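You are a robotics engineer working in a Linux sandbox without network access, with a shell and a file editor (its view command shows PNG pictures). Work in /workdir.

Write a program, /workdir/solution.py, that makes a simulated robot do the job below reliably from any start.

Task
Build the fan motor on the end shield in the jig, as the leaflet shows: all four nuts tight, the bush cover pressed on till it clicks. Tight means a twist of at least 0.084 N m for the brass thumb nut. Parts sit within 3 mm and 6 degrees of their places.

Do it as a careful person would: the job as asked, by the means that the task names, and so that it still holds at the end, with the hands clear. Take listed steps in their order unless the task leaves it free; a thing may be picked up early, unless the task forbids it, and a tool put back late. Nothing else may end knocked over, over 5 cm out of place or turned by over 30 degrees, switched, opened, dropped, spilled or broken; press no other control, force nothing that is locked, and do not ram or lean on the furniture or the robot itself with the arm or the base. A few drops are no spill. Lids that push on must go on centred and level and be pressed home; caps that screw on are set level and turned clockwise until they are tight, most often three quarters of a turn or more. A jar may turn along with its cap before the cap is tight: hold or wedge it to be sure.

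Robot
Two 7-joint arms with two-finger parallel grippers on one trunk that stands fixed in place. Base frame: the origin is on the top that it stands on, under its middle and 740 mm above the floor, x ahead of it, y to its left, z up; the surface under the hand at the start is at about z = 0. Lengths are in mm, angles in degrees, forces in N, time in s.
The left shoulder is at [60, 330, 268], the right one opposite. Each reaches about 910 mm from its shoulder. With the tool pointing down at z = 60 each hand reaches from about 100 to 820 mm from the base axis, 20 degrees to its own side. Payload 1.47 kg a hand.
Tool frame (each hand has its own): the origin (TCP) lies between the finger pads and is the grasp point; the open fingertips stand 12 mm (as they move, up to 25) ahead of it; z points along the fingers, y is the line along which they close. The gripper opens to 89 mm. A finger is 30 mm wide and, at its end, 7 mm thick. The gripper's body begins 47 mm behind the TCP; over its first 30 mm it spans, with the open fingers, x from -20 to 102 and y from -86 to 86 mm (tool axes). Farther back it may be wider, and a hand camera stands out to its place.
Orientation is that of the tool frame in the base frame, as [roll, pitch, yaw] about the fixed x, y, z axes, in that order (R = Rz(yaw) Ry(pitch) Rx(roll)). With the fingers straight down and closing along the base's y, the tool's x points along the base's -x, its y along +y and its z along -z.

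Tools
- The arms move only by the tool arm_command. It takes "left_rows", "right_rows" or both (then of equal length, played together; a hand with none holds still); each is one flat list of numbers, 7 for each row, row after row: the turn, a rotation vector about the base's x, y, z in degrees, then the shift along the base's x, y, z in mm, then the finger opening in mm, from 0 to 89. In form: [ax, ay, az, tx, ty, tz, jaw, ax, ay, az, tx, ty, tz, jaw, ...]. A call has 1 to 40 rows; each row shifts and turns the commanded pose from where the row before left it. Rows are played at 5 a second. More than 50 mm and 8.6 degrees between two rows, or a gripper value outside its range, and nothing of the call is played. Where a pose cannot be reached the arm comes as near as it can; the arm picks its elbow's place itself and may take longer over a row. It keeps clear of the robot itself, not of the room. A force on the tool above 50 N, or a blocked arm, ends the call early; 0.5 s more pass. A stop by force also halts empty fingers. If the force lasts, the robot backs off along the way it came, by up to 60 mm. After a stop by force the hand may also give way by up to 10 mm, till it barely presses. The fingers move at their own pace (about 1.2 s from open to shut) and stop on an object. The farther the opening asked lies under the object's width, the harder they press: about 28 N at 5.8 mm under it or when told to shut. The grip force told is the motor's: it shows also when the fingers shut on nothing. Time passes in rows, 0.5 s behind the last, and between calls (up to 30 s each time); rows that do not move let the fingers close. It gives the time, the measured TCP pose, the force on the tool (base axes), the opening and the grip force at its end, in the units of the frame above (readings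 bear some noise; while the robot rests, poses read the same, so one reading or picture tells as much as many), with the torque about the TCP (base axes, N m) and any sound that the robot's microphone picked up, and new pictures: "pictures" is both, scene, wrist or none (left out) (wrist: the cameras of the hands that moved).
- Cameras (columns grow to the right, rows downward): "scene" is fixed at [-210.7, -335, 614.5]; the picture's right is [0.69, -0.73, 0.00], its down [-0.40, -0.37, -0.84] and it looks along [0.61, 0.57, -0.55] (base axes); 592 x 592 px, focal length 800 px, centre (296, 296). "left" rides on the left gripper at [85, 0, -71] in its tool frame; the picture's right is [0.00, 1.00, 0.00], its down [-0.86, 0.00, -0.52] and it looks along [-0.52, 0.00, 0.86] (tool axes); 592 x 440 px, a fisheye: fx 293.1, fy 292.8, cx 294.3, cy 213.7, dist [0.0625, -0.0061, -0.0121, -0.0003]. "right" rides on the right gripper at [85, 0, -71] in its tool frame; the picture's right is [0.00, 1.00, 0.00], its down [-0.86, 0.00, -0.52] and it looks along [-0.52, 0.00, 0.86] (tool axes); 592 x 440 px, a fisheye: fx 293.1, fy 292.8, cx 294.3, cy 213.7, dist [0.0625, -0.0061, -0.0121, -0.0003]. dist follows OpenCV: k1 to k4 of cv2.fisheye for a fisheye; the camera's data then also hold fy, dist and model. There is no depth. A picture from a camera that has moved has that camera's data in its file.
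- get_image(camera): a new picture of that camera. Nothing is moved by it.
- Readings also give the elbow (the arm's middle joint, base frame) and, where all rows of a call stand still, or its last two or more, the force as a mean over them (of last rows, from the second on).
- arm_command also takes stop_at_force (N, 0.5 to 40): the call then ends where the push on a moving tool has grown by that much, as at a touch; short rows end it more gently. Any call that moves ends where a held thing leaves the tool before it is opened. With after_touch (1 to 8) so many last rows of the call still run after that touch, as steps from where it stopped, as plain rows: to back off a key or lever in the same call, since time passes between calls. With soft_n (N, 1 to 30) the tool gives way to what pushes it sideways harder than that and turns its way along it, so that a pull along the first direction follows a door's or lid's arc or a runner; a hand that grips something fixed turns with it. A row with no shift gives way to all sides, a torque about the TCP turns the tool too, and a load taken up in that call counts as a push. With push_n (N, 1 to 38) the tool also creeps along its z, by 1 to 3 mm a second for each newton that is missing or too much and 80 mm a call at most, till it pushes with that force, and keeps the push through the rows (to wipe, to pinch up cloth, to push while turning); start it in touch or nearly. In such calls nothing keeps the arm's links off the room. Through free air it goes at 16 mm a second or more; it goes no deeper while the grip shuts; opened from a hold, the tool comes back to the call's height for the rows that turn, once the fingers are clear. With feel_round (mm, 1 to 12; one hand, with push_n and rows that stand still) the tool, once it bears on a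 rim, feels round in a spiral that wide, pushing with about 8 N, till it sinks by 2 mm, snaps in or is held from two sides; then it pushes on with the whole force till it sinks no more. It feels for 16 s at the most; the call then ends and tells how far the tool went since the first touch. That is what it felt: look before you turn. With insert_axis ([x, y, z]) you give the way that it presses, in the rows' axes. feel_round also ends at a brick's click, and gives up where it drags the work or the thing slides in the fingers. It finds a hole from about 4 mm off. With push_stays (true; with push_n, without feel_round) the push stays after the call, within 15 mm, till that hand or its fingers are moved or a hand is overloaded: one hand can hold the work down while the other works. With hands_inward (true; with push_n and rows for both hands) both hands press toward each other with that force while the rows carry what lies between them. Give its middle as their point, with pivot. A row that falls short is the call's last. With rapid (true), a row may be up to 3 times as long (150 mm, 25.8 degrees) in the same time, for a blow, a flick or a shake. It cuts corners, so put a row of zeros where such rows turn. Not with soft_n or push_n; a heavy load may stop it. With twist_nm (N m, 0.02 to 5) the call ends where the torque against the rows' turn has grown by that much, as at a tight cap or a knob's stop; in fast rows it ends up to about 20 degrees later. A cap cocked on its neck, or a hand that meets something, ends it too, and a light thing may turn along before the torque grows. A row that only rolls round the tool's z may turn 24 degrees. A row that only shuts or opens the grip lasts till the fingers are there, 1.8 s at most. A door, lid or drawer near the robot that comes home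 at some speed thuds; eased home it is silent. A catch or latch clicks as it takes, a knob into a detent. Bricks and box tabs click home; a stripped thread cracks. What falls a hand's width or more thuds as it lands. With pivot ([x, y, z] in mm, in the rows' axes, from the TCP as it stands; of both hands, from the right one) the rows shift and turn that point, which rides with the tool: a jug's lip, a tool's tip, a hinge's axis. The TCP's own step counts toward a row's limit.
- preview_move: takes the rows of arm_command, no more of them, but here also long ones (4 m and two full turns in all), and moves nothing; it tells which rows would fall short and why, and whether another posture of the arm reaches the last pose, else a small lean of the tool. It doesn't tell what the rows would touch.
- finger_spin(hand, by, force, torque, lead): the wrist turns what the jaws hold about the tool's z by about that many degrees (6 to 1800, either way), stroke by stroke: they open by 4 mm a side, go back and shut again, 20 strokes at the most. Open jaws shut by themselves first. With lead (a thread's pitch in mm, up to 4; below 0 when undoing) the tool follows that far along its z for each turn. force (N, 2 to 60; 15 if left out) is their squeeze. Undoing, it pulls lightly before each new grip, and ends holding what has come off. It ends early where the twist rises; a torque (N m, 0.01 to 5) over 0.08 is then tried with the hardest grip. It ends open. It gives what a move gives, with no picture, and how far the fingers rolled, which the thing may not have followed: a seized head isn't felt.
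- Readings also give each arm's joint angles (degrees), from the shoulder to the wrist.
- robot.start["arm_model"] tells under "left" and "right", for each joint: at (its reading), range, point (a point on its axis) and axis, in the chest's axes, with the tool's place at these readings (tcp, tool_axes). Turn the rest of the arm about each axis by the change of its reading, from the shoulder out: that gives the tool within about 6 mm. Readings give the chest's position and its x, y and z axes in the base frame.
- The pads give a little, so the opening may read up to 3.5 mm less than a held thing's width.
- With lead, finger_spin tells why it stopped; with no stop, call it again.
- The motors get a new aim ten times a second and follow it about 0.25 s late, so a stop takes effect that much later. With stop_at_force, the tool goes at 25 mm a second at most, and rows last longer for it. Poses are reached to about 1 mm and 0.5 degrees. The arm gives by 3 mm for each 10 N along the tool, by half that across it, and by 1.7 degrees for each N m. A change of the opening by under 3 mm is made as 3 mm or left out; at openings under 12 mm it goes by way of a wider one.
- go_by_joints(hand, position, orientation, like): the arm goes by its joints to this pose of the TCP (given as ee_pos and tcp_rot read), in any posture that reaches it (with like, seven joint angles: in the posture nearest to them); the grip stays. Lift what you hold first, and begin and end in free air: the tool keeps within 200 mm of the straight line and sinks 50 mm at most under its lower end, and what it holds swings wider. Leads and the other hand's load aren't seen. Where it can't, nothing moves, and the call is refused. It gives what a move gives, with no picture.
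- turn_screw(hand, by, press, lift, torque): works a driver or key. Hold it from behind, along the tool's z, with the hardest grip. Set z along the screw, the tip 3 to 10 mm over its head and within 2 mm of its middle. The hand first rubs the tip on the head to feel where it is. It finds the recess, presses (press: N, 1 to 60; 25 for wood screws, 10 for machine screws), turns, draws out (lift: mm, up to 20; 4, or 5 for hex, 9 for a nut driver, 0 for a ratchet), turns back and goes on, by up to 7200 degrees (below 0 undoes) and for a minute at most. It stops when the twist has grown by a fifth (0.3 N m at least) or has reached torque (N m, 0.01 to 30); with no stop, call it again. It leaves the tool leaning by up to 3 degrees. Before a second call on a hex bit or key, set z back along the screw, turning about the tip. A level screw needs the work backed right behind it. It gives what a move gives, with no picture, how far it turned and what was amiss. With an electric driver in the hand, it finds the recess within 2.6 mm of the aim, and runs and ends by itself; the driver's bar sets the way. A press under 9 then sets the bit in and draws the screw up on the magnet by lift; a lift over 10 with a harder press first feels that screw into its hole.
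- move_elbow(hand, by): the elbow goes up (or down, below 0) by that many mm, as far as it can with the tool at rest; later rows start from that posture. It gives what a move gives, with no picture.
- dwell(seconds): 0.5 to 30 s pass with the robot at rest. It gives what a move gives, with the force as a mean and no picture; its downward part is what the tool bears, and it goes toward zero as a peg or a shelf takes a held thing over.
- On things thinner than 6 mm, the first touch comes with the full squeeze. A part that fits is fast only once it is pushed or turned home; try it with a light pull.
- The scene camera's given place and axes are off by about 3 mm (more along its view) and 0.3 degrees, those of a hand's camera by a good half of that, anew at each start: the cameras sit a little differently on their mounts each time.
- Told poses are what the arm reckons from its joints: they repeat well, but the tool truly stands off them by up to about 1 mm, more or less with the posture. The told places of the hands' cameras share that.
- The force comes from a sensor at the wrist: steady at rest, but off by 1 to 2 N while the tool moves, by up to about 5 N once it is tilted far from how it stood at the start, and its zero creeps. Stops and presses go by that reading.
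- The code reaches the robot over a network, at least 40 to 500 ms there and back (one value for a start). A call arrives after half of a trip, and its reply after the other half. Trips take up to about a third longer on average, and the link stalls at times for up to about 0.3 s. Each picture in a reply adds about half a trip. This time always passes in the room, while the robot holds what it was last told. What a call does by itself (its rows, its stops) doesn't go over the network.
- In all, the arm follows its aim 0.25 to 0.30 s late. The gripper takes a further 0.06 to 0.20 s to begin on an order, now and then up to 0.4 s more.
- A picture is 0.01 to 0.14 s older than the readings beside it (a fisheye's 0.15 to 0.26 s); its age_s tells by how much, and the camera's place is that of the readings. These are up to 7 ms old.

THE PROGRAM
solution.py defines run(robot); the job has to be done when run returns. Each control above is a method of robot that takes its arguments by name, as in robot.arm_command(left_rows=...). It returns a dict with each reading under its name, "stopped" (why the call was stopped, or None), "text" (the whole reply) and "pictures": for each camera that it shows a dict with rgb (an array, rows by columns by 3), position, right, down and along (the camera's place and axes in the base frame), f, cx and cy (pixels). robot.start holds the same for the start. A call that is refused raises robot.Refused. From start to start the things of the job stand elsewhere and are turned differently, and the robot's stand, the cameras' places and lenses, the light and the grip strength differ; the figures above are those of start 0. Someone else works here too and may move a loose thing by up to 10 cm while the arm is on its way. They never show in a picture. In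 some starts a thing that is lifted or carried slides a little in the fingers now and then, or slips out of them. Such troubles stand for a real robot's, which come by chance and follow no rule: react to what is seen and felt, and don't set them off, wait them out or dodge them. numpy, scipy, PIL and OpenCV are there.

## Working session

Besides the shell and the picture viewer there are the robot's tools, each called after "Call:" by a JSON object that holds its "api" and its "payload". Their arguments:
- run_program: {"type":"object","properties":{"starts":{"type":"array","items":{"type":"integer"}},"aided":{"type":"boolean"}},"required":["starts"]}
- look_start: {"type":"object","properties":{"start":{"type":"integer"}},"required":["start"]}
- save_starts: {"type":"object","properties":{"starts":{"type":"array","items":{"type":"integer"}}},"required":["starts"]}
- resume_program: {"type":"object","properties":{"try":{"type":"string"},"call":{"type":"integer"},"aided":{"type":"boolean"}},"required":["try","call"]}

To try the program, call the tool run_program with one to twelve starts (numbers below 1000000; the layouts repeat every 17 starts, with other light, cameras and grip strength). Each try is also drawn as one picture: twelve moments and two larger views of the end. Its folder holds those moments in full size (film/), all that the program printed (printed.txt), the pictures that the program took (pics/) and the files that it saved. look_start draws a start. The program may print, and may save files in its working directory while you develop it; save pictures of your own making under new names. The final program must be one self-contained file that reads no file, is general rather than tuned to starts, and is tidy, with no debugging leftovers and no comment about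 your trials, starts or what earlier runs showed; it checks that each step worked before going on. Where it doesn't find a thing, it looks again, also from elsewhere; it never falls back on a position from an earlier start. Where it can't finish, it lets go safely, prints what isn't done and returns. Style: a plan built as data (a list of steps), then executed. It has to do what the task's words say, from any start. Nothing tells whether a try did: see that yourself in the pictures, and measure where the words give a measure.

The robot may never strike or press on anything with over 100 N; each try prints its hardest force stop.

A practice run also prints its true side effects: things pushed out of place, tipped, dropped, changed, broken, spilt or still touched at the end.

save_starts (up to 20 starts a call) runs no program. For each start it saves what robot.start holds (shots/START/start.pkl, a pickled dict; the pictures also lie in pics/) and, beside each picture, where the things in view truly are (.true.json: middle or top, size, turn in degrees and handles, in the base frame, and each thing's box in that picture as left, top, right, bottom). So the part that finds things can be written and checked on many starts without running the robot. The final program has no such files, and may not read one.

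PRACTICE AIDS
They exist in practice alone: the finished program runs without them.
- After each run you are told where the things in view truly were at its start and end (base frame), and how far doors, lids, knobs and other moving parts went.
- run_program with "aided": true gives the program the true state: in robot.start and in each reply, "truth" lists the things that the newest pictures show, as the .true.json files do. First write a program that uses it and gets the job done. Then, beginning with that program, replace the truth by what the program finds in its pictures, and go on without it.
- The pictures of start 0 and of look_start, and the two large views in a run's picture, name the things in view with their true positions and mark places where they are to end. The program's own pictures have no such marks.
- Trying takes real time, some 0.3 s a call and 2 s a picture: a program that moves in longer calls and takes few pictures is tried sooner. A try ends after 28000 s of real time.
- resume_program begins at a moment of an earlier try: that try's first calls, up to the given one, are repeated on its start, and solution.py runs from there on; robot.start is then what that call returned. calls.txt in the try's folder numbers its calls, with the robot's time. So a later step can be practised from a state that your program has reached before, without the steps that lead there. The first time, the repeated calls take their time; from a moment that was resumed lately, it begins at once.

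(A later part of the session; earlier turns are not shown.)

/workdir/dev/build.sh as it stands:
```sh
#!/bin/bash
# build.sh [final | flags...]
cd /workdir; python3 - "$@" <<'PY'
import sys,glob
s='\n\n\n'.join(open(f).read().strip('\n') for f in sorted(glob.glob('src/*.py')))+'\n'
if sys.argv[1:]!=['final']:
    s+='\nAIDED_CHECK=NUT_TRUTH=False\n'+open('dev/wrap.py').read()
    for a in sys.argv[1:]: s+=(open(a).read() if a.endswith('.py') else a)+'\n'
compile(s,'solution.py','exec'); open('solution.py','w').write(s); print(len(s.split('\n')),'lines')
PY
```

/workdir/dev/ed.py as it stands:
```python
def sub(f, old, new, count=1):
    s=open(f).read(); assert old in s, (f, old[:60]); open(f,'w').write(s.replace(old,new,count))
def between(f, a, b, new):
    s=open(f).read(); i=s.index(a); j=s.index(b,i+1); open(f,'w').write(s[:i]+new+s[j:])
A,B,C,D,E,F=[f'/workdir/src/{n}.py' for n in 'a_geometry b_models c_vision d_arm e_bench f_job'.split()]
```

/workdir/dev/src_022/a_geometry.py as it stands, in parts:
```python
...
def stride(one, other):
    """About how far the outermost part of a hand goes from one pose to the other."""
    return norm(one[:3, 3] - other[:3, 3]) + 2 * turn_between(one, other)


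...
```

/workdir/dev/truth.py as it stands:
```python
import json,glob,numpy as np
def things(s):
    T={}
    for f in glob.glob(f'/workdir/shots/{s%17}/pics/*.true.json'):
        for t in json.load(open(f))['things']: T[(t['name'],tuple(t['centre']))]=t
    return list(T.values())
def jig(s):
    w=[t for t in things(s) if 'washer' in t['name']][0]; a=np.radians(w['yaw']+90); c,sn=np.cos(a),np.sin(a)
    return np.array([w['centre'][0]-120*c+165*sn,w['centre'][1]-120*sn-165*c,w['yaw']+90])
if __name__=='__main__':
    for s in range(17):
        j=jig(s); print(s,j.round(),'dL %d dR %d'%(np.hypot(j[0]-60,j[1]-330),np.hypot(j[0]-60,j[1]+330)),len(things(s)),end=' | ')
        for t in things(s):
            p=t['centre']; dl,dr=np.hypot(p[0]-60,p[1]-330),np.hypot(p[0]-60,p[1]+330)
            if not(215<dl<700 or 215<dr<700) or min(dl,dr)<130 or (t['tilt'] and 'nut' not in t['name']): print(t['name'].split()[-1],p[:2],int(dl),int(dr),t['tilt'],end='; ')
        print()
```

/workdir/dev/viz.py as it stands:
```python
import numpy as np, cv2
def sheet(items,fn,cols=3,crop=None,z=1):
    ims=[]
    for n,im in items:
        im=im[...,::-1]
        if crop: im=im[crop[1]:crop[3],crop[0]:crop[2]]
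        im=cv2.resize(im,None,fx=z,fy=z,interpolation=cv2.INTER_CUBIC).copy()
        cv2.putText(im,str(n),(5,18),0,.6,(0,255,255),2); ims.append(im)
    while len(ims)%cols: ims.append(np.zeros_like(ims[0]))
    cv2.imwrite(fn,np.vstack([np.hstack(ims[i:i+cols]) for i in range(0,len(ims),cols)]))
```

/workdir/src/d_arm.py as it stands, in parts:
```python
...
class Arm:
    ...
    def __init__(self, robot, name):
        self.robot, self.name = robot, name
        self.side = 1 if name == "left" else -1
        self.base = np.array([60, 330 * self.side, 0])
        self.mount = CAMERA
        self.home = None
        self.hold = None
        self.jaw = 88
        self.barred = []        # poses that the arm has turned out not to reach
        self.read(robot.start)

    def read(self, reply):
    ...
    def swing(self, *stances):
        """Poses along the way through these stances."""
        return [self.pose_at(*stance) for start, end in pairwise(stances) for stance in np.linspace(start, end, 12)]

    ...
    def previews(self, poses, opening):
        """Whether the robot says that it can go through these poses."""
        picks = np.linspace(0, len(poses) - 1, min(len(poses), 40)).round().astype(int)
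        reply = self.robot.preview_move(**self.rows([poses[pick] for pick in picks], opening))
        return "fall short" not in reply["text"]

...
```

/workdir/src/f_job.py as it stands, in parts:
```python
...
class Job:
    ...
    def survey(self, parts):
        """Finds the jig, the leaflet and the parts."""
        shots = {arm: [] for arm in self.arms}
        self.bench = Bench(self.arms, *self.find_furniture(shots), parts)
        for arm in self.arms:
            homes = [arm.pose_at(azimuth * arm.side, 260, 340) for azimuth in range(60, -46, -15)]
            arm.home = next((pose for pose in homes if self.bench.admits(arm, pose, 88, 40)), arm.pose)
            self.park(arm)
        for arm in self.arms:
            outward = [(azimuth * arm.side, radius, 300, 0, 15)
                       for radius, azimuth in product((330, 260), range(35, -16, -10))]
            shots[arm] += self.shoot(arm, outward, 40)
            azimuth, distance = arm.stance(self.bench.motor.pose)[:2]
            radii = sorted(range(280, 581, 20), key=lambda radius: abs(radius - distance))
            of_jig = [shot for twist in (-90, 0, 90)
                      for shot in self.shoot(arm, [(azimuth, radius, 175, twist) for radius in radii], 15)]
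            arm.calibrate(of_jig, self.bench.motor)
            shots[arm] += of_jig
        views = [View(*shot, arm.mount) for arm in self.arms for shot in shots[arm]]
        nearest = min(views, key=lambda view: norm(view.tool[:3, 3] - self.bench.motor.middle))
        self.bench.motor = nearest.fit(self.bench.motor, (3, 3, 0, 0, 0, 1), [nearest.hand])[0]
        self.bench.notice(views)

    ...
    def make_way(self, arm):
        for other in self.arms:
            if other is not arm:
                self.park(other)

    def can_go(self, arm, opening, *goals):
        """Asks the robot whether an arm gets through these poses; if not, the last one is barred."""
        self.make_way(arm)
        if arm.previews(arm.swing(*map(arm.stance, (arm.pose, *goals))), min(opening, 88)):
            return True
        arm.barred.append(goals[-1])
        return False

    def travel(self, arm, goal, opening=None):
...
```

```bash
cd /workdir; for r in 016_start64 020_start96; do grep -n "not in the fingers" runs/$r/log.txt; done; ls runs/020_start96 | head; awk 'NR>=1' runs/020_start96/log.txt | grep -n -A40 "washer is not in the fingers" | grep -v "^[0-9]*-  \. .*preview" | tail -45 | cut -c1-220
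```

```text
401: TROUBLE fit the nut is not in the fingers
182: TROUBLE fit the rotor is not in the fingers
311: TROUBLE fit the washer is not in the fingers
337: TROUBLE fit the washer is not in the fingers
441: TROUBLE fit the washer is not in the fingers
calls.txt
film
film.png
log.txt
meta.pkl
pics
printed.txt
solution.py
348-  . 382 675s l 2r j33 picture=wrist [486.3 255.3  59.4] F [0.1 0.  0.3] w 32.5 0.0 e4/4
349- INSPECT washer@[486.7 255.1   1.5] ax[0.0, 0.0, 1.0] yaw0 -> washer@[486.1 254.7   1.5] ax[0.0, 0.0, 1.0] yaw-0 score 0.84 TRUE [486.0, 254.0, 2.0] yaw -57.0 tilt 0 z [0.0, 3.0]
350- TAKE l use washer@[486.1 254.7   1.5] ax[0.0, 0.0, 1.0] yaw-0 [-10. 433.  27.  -5.  -0.] > [-28. 304. 104. -17.   0.]
351-  . 386 679s l 9r j33 stop_at=5 [485.9 255.1  26.4] F [0.  0.  0.1] w 32.5 0.1 e0/1
352-  . 387 681s l 6r j33 stop_at=2 [485.8 255.4  24.7] F [-0.2  0.   0.6] w 32.5 0.0 e0/1 TOUCH
353-  . 388 682s l 1r j33 [485.5 255.2  25.5] F [0.4 0.3 0.1] w 32.8 0.1 e0/1
354-  . 389 684s l 1r j0 [485.9 254.9  27.3] F [-0.3 -0.1  1.8] w 0.0 22.0 e0/1 stopped in row 1 (left hand): the held thing left the tool; the commanded pose is now the measured one
355-  . 390 685s l 3r j0 [486.  254.8  27.3] F [ 0.2 -0.3  0.4] w 0.0 21.9 e0/1
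356-  . 391 686s l 1r j33 [486.  254.8  27.6] F [ 0.2 -0.3  1.4] w 32.8 0.1 e0/1
357-  . 392 688s l 4r j33 [486.4 254.2  57.9] F [ 0.  -0.3  0.3] w 32.8 0.1 e1/0
358- TROUBLE fit the fingers did not close on the washer
359-STEP 6 washer call 392 t 688 real 1663
360-  . 396 690s l 1r j33 [486.5 254.3  60. ] F [0.  0.  0.1] w 32.8 0.1 e1/1
361-  . 397 691s l 1r j33 [486.8 254.4  57.5] F [0.3 0.  0.1] w 32.8 0.0 e1/0
362-  . 398 692s l 2r j33 picture=wrist [486.9 254.4  57.7] F [0.2 0.  0.2] w 32.8 0.1 e1/0
363- INSPECT washer@[486.1 254.7   1.5] ax[0.0, 0.0, 1.0] yaw-0 -> None score 0.18 TRUE [491.0, 267.0, 2.0] yaw -60.0 tilt 0 z [0.0, 3.0]
364-  . 400 694s l 1r j88 [486.9 254.4  57.6] F [0.1 0.  0.1] w 87.6 0.1 e1/0
365-  . 402 696s l 1r j88 [487.9 254.1  60.1] F [ 0.1 -0.2  0.1] w 87.6 0.1 e1/1
366-  . 403 697s l go_by_joints [438.4 283.4 169.4] F [ 0.1 -0.1  0.2] w 87.6 0.0 e-1/1
367-  . 404 699s l go_by_joints [389.  306.9 279.6] F [0.2 0.2 0. ] w 87.6 0.1 e-0/0
368-  . 405 700s l 2r j88 [388.8 307.6 280.1] F [ 0.  -0.1  0. ] w 87.6 0.1 e6/-20
369-  . 406 701s l 2r j88 picture=wrist [388.8 307.3 280.2] F [ 0.1  0.2 -0.1] w 87.6 0.1 e6/-21
370-  . 409 704s l 1r j33 [388.8 307.4 280.1] F [ 0.2 -0.2  0.1] w 32.8 0.1 e6/-21
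371-  . 411 706s l 2r j33 [389.  307.1 280.7] F [ 0.3 -0.1  0.3] w 32.8 0.2 e0/-0
372-  . 412 708s l go_by_joints [439.8 289.4 169.1] F [ 0.2 -0.3  0.4] w 32.8 0.1 e-0/1
373-  . 413 709s l go_by_joints [491.2 266.4  59.7] F [0.  0.1 0.1] w 32.8 0.1 e0/0
374-  . 414 710s l 1r j33 [490.4 266.6  57.7] F [0.3 0.2 0.3] w 32.8 0.1 e0/1
375-  . 415 712s l 2r j33 picture=wrist [490.5 266.6  57.9] F [0.  0.  0.4] w 32.8 0.0 e0/1
376- INSPECT washer@[490.5 267.    1.5] ax[0.0, 0.0, 1.0] yaw-0 -> washer@[491.  267.    1.5] ax[0.0, 0.0, 1.0] yaw-0 score 0.83 TRUE [491.0, 267.0, 2.0] yaw -60.0 tilt 0 z [0.0, 3.0]
377- TAKE l use washer@[491.  267.    1.5] ax[0.0, 0.0, 1.0] yaw-0 [ -8. 436.  27.  -7.   0.] > [-28. 304. 104. -17.   0.]
--
441: TROUBLE fit the washer is not in the fingers
442-STEP 6 washer call 486 t 790 real 1783
443-  . 488 792s l 1r j88 [331.  186.1 170.5] F [-0.1 -0.4 -0.2] w 87.9 0.1 e1/-3
444-  . 490 796s l go_by_joints [388.8 306.8 279.1] F [ 0.4 -0.3  0.2] w 87.9 0.1 e0/-1
445-  . 491 797s l 2r j88 [389.3 306.7 280.3] F [ 0.  -0.2  0. ] w 87.9 0.0 e6/-23
446-  . 492 798s l 2r j88 picture=wrist [389.2 306.7 280.1] F [ 0.  -0.2  0.1] w 87.9 0.0 e6/-22
447-  . 495 800s l 2r j88 [389.7 306.6 280.1] F [ 0.2 -0.1  0. ] w 87.9 0.0 e1/-2
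448-  . 496 804s l go_by_joints [389.3 353.  279.8] F [ 0.5 -0.4  0.3] w 87.9 0.1 e-1/3
449-  . 497 805s l 2r j88 [389.6 352.8 280. ] F [ 0.1 -0.1  0.1] w 87.9 0.2 e-7/23
450-  . 498 807s l 2r j88 picture=wrist [389.7 352.9 280. ] F [ 0.2 -0.1  0.1] w 87.9 0.0 e-7/23
451- TROUBLE fit the washer is out of reach
452-  . 500 809s l 2r j88 [390.1 353.  279.6] F [0.2 0.  0.1] w 87.9 0.1 e-1/3
453-  . 501 811s l go_by_joints [189.8 554.8 339.8] F [0.5 0.1 0.2] w 87.9 0.0 e-1/6
454-END t 811 real 1804
```

```bash
cd /workdir; grep -B6 -A30 "nut is not in the fingers" runs/016_start64/log.txt | grep -v preview | cut -c1-200 | grep -v "^  \. .*e-\?[0-9]*/-\?[0-9]*$" | head -40; ls runs/023_start105 runs/023_start105/film
```

```text
  . 416 806s r 1r j25 [ 454.3 -400.9   31.9] F [0.  0.4 0.5] w 24.9 0.0 e-14/13 head pan, tilt: [-0.6, 64.3]
  . 417 807s r 1r j25 [ 454.4 -399.7   32.1] F [-0.3  0.4  0.4] w 24.9 0.1 e-14/12 head pan, tilt: [-0.6, 64.3]
  . 418 808s r 1r j0 [ 454.4 -399.8   32.1] F [-0.3  0.6  0.3] w 12.8 28.4 e-14/12 head pan, tilt: [-0.6, 64.3]
  . 419 810s r 3r j0 [ 454.4 -399.8   32.1] F [-0.2  0.5  0.2] w 12.8 27.8 e-14/12 head pan, tilt: [-0.6, 64.3]
  . 420 811s r 5r j0 [ 453.7 -400.6   72.1] F [-0.2  0.5  0. ] w 12.8 28.0 e-15/4 head pan, tilt: [-0.6, 64.3]
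  . 422 816s r 18r j0 [274.   20.3 210.8] F [-0.1  0.4  0.2] w 0.0 22.4 e18/17 head pan, tilt: [-0.6, 64.3] heard: thud stopped in row 18 (right hand): the held thing left the tool; the commanded pose
 TROUBLE fit the nut is not in the fingers
STEP 9 nut call 422 t 816 real 1483
  . 424 821s r 20r j0 [ 188.9 -555.   340.6] F [-0.2  0.5  0.5] w 0.0 22.6 e-20/-115 head pan, tilt: [-0.6, 64.3]
  . 427 822s l 1r j25 [285.3 459.4 339.7] F [-0.3  0.1  0.2] w 24.0 0.1 e-11/60 head pan, tilt: [-0.6, 64.3]
  . 429 826s l 13r j25 [ 88.  168.9  70.2] F [-0.6 -0.5  0.8] w 24.0 0.1 e32/-81 head pan, tilt: [-0.6, 64.3]
  . 430 827s l 2r j25 picture=wrist [ 88.1 168.7  70.1] F [0.1 0.1 0.5] w 24.0 0.1 e32/-82 head pan, tilt: [-0.6, 64.3]
 INSPECT nut@[ 82.9 177.7   6.3] ax[0.53, -0.85, 0.0] yaw-58 -> nut@[ 82.6 177.6   6.3] ax[0.53, -0.85, 0.0] yaw-58 score 0.90 TRUE [83.0, 177.0, 7.0] yaw -58.0 tilt 90 z [0.0, 13.0]
 TAKE l SHIFT nut@[ 82.6 177.6   6.3] ax[0.53, -0.85, 0.0] yaw-58 [-82. 151.  30.  24. -20.] > [-74. 285.  30.   0. -20.]
  . 433 829s l move_elbow by=200 [ 88.3 168.5  70.2] F [0.  0.  0.4] w 24.0 0.1 e26/-62 left hand out of reach, approached as far as the arm can: row 1 head pan, tilt: [-0.6, 64.3]
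  . 435 830s l 1r j25 [ 88.3 168.4  70.2] F [0.1 0.  0.6] w 24.0 0.1 e26/-62 head pan, tilt: [-0.6, 64.3]
  . 436 833s l 11r j25 stop_at=5 [ 81.  180.2  30.7] F [ 0.  -0.1  0.5] w 24.0 0.0 e28/-51 head pan, tilt: [-0.6, 64.3]
  . 437 834s l 1r j0 [ 81.  180.3  30.6] F [ 0.  -0.1  0.6] w 12.8 27.8 e28/-51 head pan, tilt: [-0.6, 64.3]
  . 438 836s l 3r j0 [ 81.  180.2  30.6] F [-0.2 -0.2  0.5] w 12.8 28.1 e28/-51 head pan, tilt: [-0.6, 64.3]
  . 439 838s l 6r j0 [ 88.2 168.   70.4] F [ 0.  -0.2  0.3] w 12.8 28.1 e25/-61 head pan, tilt: [-0.6, 64.3]
  . 441 839s l 4r j0 [138.7  55.1  60. ] F [-0.3 -0.6  0.3] w 12.8 28.2 e29/-4 head pan, tilt: [-0.6, 64.3]
  . 442 841s l 5r j0 stop_at=4 [138.5  56.8  38.4] F [-0.4 -0.3  0.8] w 12.8 28.7 e29/6 head pan, tilt: [-0.6, 64.3]
  . 443 844s l 16r j0 stop_at=2 [138.9  55.3  30.6] F [-0.3 -0.2  0.8] w 12.8 27.4 e29/12 head pan, tilt: [-0.6, 64.3] TOUCH
  . 444 846s l 1r j25 [139.2  54.8  31.5] F [-0.8 -0.9  3.5] w 24.0 0.1 e29/12 head pan, tilt: [-0.6, 64.3]
  . 445 847s l 6r j25 [138.7  56.2  76.2] F [-0.3  0.   0.6] w 24.4 0.0 e29/-11 head pan, tilt: [-0.6, 64.3]
  . 451 849s l 3r j25 [142.9  41.8  67.3] F [-0.1  0.   0.5] w 24.4 0.1 e28/-38 head pan, tilt: [-0.6, 64.3]
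  . 452 850s l 2r j25 picture=wrist [142.4  41.4  66.9] F [-0.2  0.1  0.3] w 24.4 0.2 e28/-38 head pan, tilt: [-0.6, 64.3]
 INSPECT nut@[139.6  52.5   6.3] ax[0.28, -0.96, 0.0] yaw-164 -> nut@[140.1  52.3   6.3] ax[0.28, -0.96, 0.0] yaw-163 score 0.78 TRUE [140.0, 52.0, 7.0] yaw 16.0 tilt 90 z [-1.0, 14.0]
 TAKE l use nut@[140.1  52.3   6.3] ax[0.28, -0.96, 0.0] yaw-163 [-74. 300.  27.   0.  -0.] > [-88. 440.  28. -92.  68.]
  . 456 853s l 1r j25 [143.5  42.5  67.9] F [-0.1  0.   0.2] w 24.4 0.1 e28/-38 head pan, tilt: [-0.6, 64.3]
  . 457 856s l 11r j25 stop_at=5 [143.4  42.2  26.7] F [ 0.  -0.1  0.4] w 24.4 0.0 e30/-16 head pan, tilt: [-0.6, 64.3]
  . 458 856s l 2r j25 picture=wrist [143.5  42.3  26.9] F [ 0.  -0.2  0.3] w 24.4 0.1 e30/-16 head pan, tilt: [-0.6, 64.3]
 OPEN_END 0.56 true True
  . 459 858s l 6r j25 [143.1  42.2  67.3] F [ 0.1 -0.2  0.2] w 24.4 0.0 e28/-38 head pan, tilt: [-0.6, 64.3]
  . 461 862s l 15r j25 [285.2 460.6 340.9] F [-0.1  0.   0.2] w 24.4 0.0 e-13/68 head pan, tilt: [-0.6, 64.3]
  . 464 864s r 1r j25 [ 190.1 -554.9  339.8] F [-0.3  0.5  0.4] w 24.9 0.1 e-20/-114 head pan, tilt: [-0.6, 64.3]
runs/023_start105:
calls.txt
film
film.png
log.txt
meta.pkl
pics
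printed.txt
solution.py

runs/023_start105/film:
00_0s.png
01_16s.png
02_38s.png
03_51s.png
04_69s.png
05_116s.png
06_137s.png
07_160s.png
08_190s.png
09_213s.png
10_250s.png
11_290s.png
```

```bash
cd /workdir; grep -c "no clear way" runs/02*/log.txt | grep -v ":0"; grep -B8 -A8 "no clear way" runs/022*/log.txt | cut -c1-250 | sed 's/row [0-9, ]*(/(/' | head -40; grep -c preview runs/022*/log.txt
```

```text
runs/022_start214/log.txt:1
runs/022_start214/log.txt-  . 231 335s l 2r j42 picture=wrist [388.5  21.4  85.8] F [ 0.3  0.3 -0.2] w 42.0 0.2 e1/0
runs/022_start214/log.txt- INSPECT rotor@[389.6 -13.   15.2] ax[0.04, -1.0, -0.0] yaw-178 -> rotor@[389.4 -13.2  15.2] ax[0.05, -1.0, -0.0] yaw-177 score 0.67 
runs/022_start214/log.txt- TAKE l SHIFT rotor@[389.4 -13.2  15.2] ax[0.05, -1.0, -0.0] yaw-177 [-43. 450.  35. -44.  -0.] > [-50. 535.  35.   0.   0.]
runs/022_start214/log.txt-  . 235 338s l 1r j42 [387.4  21.1  85.6] F [ 0.4  0.4 -0.2] w 42.0 0.1 e1/1
runs/022_start214/log.txt-  . 236 342s l 13r j42 stop_at=5 [387.7  20.7  34.5] F [ 0.3  0.5 -0.1] w 42.0 0.0 e1/2
runs/022_start214/log.txt-  . 237 343s l 1r j0 [387.8  20.7  34.7] F [0.2 0.6 0.3] w 30.8 27.7 e1/2
runs/022_start214/log.txt-  . 238 344s l 3r j0 [387.8  20.7  34.7] F [0.4 0.4 0.4] w 30.8 28.0 e1/2
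runs/022_start214/log.txt-  . 239 346s l 7r j0 [387.5  20.7  84.9] F [ 0.3  0.4 -2.1] w 30.8 28.2 e2/1
runs/022_start214/log.txt: TROUBLE fit the left arm has no clear way
runs/022_start214/log.txt-  . 242 349s l 1r j0 [387.2  21.1  88.5] F [ 0.3  0.6 -1.9] w 30.8 28.2 e2/1
runs/022_start214/log.txt-  . 243 350s l 2r j0 [350.5  55.8  88.5] F [ 0.3  0.4 -1.9] w 30.8 27.7 e2/1
runs/022_start214/log.txt-  . 244 351s l go_by_joints [307.7  15.7  88.6] F [ 0.3  0.5 -1.9] w 30.8 27.8 e7/1
runs/022_start214/log.txt-  . 245 353s l 4r j0 [382.6 -77.8  88.8] F [ 0.3  0.7 -1.9] w 30.8 27.5 e2/2
runs/022_start214/log.txt-  . 246 354s l 1r j0 [382.1 -78.1  64.7] F [ 0.3  0.6 -1.5] w 30.8 28.2 e2/4
runs/022_start214/log.txt-  . 247 355s l 5r j0 stop_at=4 [382.2 -78.3  42. ] F [ 0.2  0.4 -1.6] w 30.8 28.0 e2/5
runs/022_start214/log.txt-  . 248 359s l 16r j0 stop_at=2 [382.2 -78.   34.9] F [ 0.4  0.5 -1.7] w 30.8 27.4 e2/4 TOUCH
runs/022_start214/log.txt-  . 249 360s l 1r j42 [382.3 -78.1  35.1] F [ 0.3  0.5 -0.1] w 42.4 0.1 e2/4
runs/022_start205/log.txt:1
runs/022_start206/log.txt:0
runs/022_start207/log.txt:14
runs/022_start208/log.txt:1
runs/022_start210/log.txt:3
runs/022_start211/log.txt:1
runs/022_start213/log.txt:1
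runs/022_start214/log.txt:0
runs/022_start215/log.txt:2
runs/022_start217/log.txt:0
runs/022_start219/log.txt:0
runs/022_start220/log.txt:1
```

```bash
cd /workdir; cat dev/T.py | head -60; ls runs/023_start105/pics | tail -5
```

```text
import sys,pickle,glob,os,time; sys.path.insert(0,'/workdir/dev')
for f in sorted(glob.glob('/workdir/src/*.py')): exec(compile(open(f).read(),f,'exec'))
from viz import sheet
import truth as TR
np.set_printoptions(precision=2,suppress=True,linewidth=200)
NAMES={'bronze bush':BUSH,'wound stator':STATOR,'cage rotor':ROTOR,'blue spacer':SPACER,'front end shield':FRONT_SHIELD,'white shaft collar':COLLAR,'box capacitor':CAPACITOR,'brass thumb nut':NUT,'black bush cover':COVER,'felt oil ring':FELT,'red fibre washer':WASHER}
def true_pose(t):
    p=NAMES[t['name']]; h=t['size'][2]
    if t['tilt']>45: return frame(t['centre'],(0,0,t['yaw']+((90 if t['centre'][:2]==[404,268] else -90) if p is ROTOR else 0)))@frame(turn=(0,-90,0))@frame((0,0,-h/2))
    return frame((*t['centre'][:2],t['foot_top_z'][0]),(0,0,t['yaw']+(90 if p is CAPACITOR else 0)))
def sets():
    for d in sorted(glob.glob('/workdir/runs/01[03]_start*')): yield int(d.split('start')[1]),pickle.load(open(d+'/P.pkl','rb'))
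def mk(c,mount=None): return View(c,c['tool'],c['w'],CAMERA if mount is None else mount)
def overlay(v,bodies,size=300,pad=10,col=((0,255,255),(255,0,255)),blockers=()):
    uv=[v.project(p[v.shows(p,blockers)]) for p in (b.outline(v.eye)[0] for b in bodies)]; a=np.vstack(uv)
    if not len(a): return np.zeros((size,size,3),np.uint8)
    lo,hi=a.min(0)-pad,a.max(0)+pad; c=(lo+hi)/2; h=max(hi-lo)/2; k=size/(2*h); A=np.array([[k,0,-k*(c[0]-h)],[0,k,-k*(c[1]-h)]])
    im=cv2.warpAffine(v.rgb,A,(size,size),flags=cv2.INTER_CUBIC); im=(255*(np.clip(im,0,255)/255.)**.7).astype(np.uint8)
    for i,u in enumerate(uv):
        for p in u: cv2.circle(im,tuple(np.round((A@[*p,1])*16).astype(int)),10,col[i%len(col)],-1,cv2.LINE_AA,4)
    return im
def leaflet_true(s):
    for _,P in sets():
        if _%17!=s%17: continue
        for n,c in P.items():
            if n[0] in 'lrc':
                for t in c['truth']:
                    if 'leaflet' in t['name']: return frame((*t['centre'][:2],0),(0,0,t['yaw']+90))@frame((-96.5,0,0))
def known_true(s,P):
    J=P['J']; K=[Body(ROBOT,np.eye(4)),Body(JIG+REAR_SHIELD+RACK+WALLS+BEYOND_BENCH,J)]
    K+=[Body(p.shape,J@frame((120,y,20))) for p,y in ((WASHER,165),(FELT,220),(FELT,275))]
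    L=leaflet_true(s)
    return K+([Body(LEAFLET,L)] if L is not None else [Body(LEAFLET,J@frame((190,0,0)))])

def calibrated():
    if os.path.exists('/workdir/dev/cal.pkl'): C=pickle.load(open('/workdir/dev/cal.pkl','rb'))
    else:
        C={}
        for s,P in sets():
            for h in ('left','right'):
                vs=[mk(c) for n,c in P.items() if n[0]==h[0]]
                sh=np.median([-(inv(v.tool)@v.fit(Body(pad_shape(v.width),v.tool),(1.5,1.5,1.5,0,0,0),axes=v.tool)[0].pose)[:3,3] for v in vs],0)
                M=frame(sh)@CAMERA
                cs=[mk(c,M) for n,c in P.items() if n[0]=='c' and c['hand']==h and c['of']['name']=='jig']
                z=np.mean([v.fit(Body(JIG+REAR_SHIELD,P['J']),(2,2,2,0,0,1),[v.hand])[0].pose[2,3] for v in cs]) if cs else -.5
                C[s,h]=(M,z)
        pickle.dump(C,open('/workdir/dev/cal.pkl','wb'))
    for s,P in sets():
        V={}
        for n,c in P.items():
            if n[0] in 'lrc':
                M,z=C[s,c['hand']]; V[n]=View(c,raised(c['tool'],-z),c['w'],M); V[n].truth=[t for t in c['truth'] if t['name'] in NAMES]; V[n].of=c.get('of')
        yield s,P,V
W=[CAPACITOR,BUSH,BUSH,STATOR,ROTOR,SPACER,FRONT_SHIELD,NUT,NUT,NUT,NUT,COVER,COLLAR]
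LEAF={0:(225,-8,-3),1:(223,52,-2),2:(220,-20,0),3:(223,-4,-1),4:(177,-36,-6),5:(217,-32,4),6:(205,94,0),7:(216,59,-4),8:(235,12,0),9:(202,-4,-2),10:(226,-8,3),11:(225,-28,2),12:(235,-88,1),13:(210,-76,-2),14:(207,8,1),15:(222,56,4),16:(219,20,-2)}
def leaflet_true(s):
    j=TR.jig(s); l=LEAF[s%17]; return frame((*j[:2],0),(0,0,j[2]))@frame((*l[:2],0),(0,0,l[2]))
def tthings(ts): return [Thing(NAMES[t['name']].shape,true_pose(t),NAMES[t['name']]) for t in ts if t['name'] in NAMES]

import hashlib
191_left.png
245_left.json
245_left.png
258_left.json
258_left.png
```

```bash
cd /workdir; export OMP_NUM_THREADS=1; python3 - <<'EOF'
exec(open('/workdir/dev/ed.py').read())
sub(D,'''        self.barred = []        # poses that the arm has turned out not to reach
''','''        self.allowed = []       # poses that the robot has said that the arm reaches
        self.barred = []        # poses that the arm has turned out not to reach
''')
sub(F,'''        """Asks the robot whether an arm gets through these poses; if not, the last one is barred."""
        self.make_way(arm)
        if arm.previews(arm.swing(*map(arm.stance, (arm.pose, *goals))), min(opening, 88)):
            return True
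        arm.barred.append(goals[-1])
        return False
''','''        """Whether the robot says that an arm gets through these poses; the answer is kept for the last one."""
        if any(stride(goals[-1], pose) < 15 for pose in arm.allowed):
            return True
        self.make_way(arm)
        passes = arm.previews(arm.swing(*map(arm.stance, (arm.pose, *goals))), min(opening, 88))
        (arm.allowed if passes else arm.barred).append(goals[-1])
        return passes
''')
sub(F,'''        for arm in self.arms:
            arm.barred = []
        for tries_left in reversed(range(8)):
            try:
''','''        for tries_left in reversed(range(9)):
            for arm in self.arms if tries_left % 3 == 2 else ():
                arm.allowed, arm.barred = [], []
            try:
''')
EOF
cd dev; (python3 dry.py 0 1 2 3 4 5 6 7 8 > /tmp/d0.txt &  python3 dry.py 9 10 11 12 13 14 15 16 > /tmp/d1.txt; wait); cat /tmp/d0.txt /tmp/d1.txt | sed 's/\[[^]]*\]>\[[^]]*\]//g' | cut -c1-200
```

```text
L0 homes 59 -29 | rotor l SHIFT  | cpu 8 rows 827 hops 120
L1 homes 29 -59 | rotor l SHIFT  | nut r SHIFT  | cpu 9 rows 877 hops 131
L2 homes 45 -59 | capac l SHIFT  | rotor l use  | front l SHIFT  | cpu 9 rows 945 hops 122
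L3 homes 59 -45 | bush l SHIFT  | front l SHIFT  | nut l SHIFT  | cpu 10 rows 934 hops 119
L4 homes 59 14 | rotor l use  | front l SHIFT  | nut l SHIFT  | cpu 15 rows 959 hops 129
L5 homes 59 14 | bush l SHIFT  | nut l SHIFT  | cpu 12 rows 871 hops 125
L6 homes 45 -59 | nut r SHIFT  | nut r SHIFT  | bush l SHIFT  | cpu 13 rows 984 hops 134
L7 homes 59 -45 | front l SHIFT  | nut l SHIFT  | cover l SHIFT  | cpu 9 rows 919 hops 139
L8 homes 59 14 | front l SHIFT  | cpu 12 rows 825 hops 111
L9 homes 45 -59 | felt  l SHIFT  | stato l SHIFT  | rotor l SHIFT  | rotor l use  | cpu 12 rows 990 hops 139
L10 homes 59 -59 | rotor l SHIFT  | rotor l use  | nut r SHIFT  | colla l SHIFT  | cpu 9 rows 994 hops 136
L11 homes 59 14 | cover l SHIFT  | cpu 12 rows 822 hops 109
L12 homes 45 -59 | stato l SHIFT  | bush l SHIFT  | cpu 8 rows 868 hops 113
L13 homes 29 -59 | nut l SHIFT  | bush r SHIFT  | cpu 10 rows 871 hops 127
L14 homes 59 14 | nut l SHIFT  | cpu 12 rows 827 hops 117
L15 homes 59 -14 | bush l SHIFT  | stato l SHIFT  | cpu 9 rows 885 hops 121
L16 homes 59 -45 | bush l SHIFT  | space l SHIFT  | front l SHIFT  | cpu 9 rows 937 hops 133
```

```bash
cd /workdir; awk 'length>120' src/*.py; dev/build.sh final; cp -r src dev/src_024; python3 -m pyflakes solution.py 2>&1 | head
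```

```text
1552 lines
python3.13: No module named pyflakes
```

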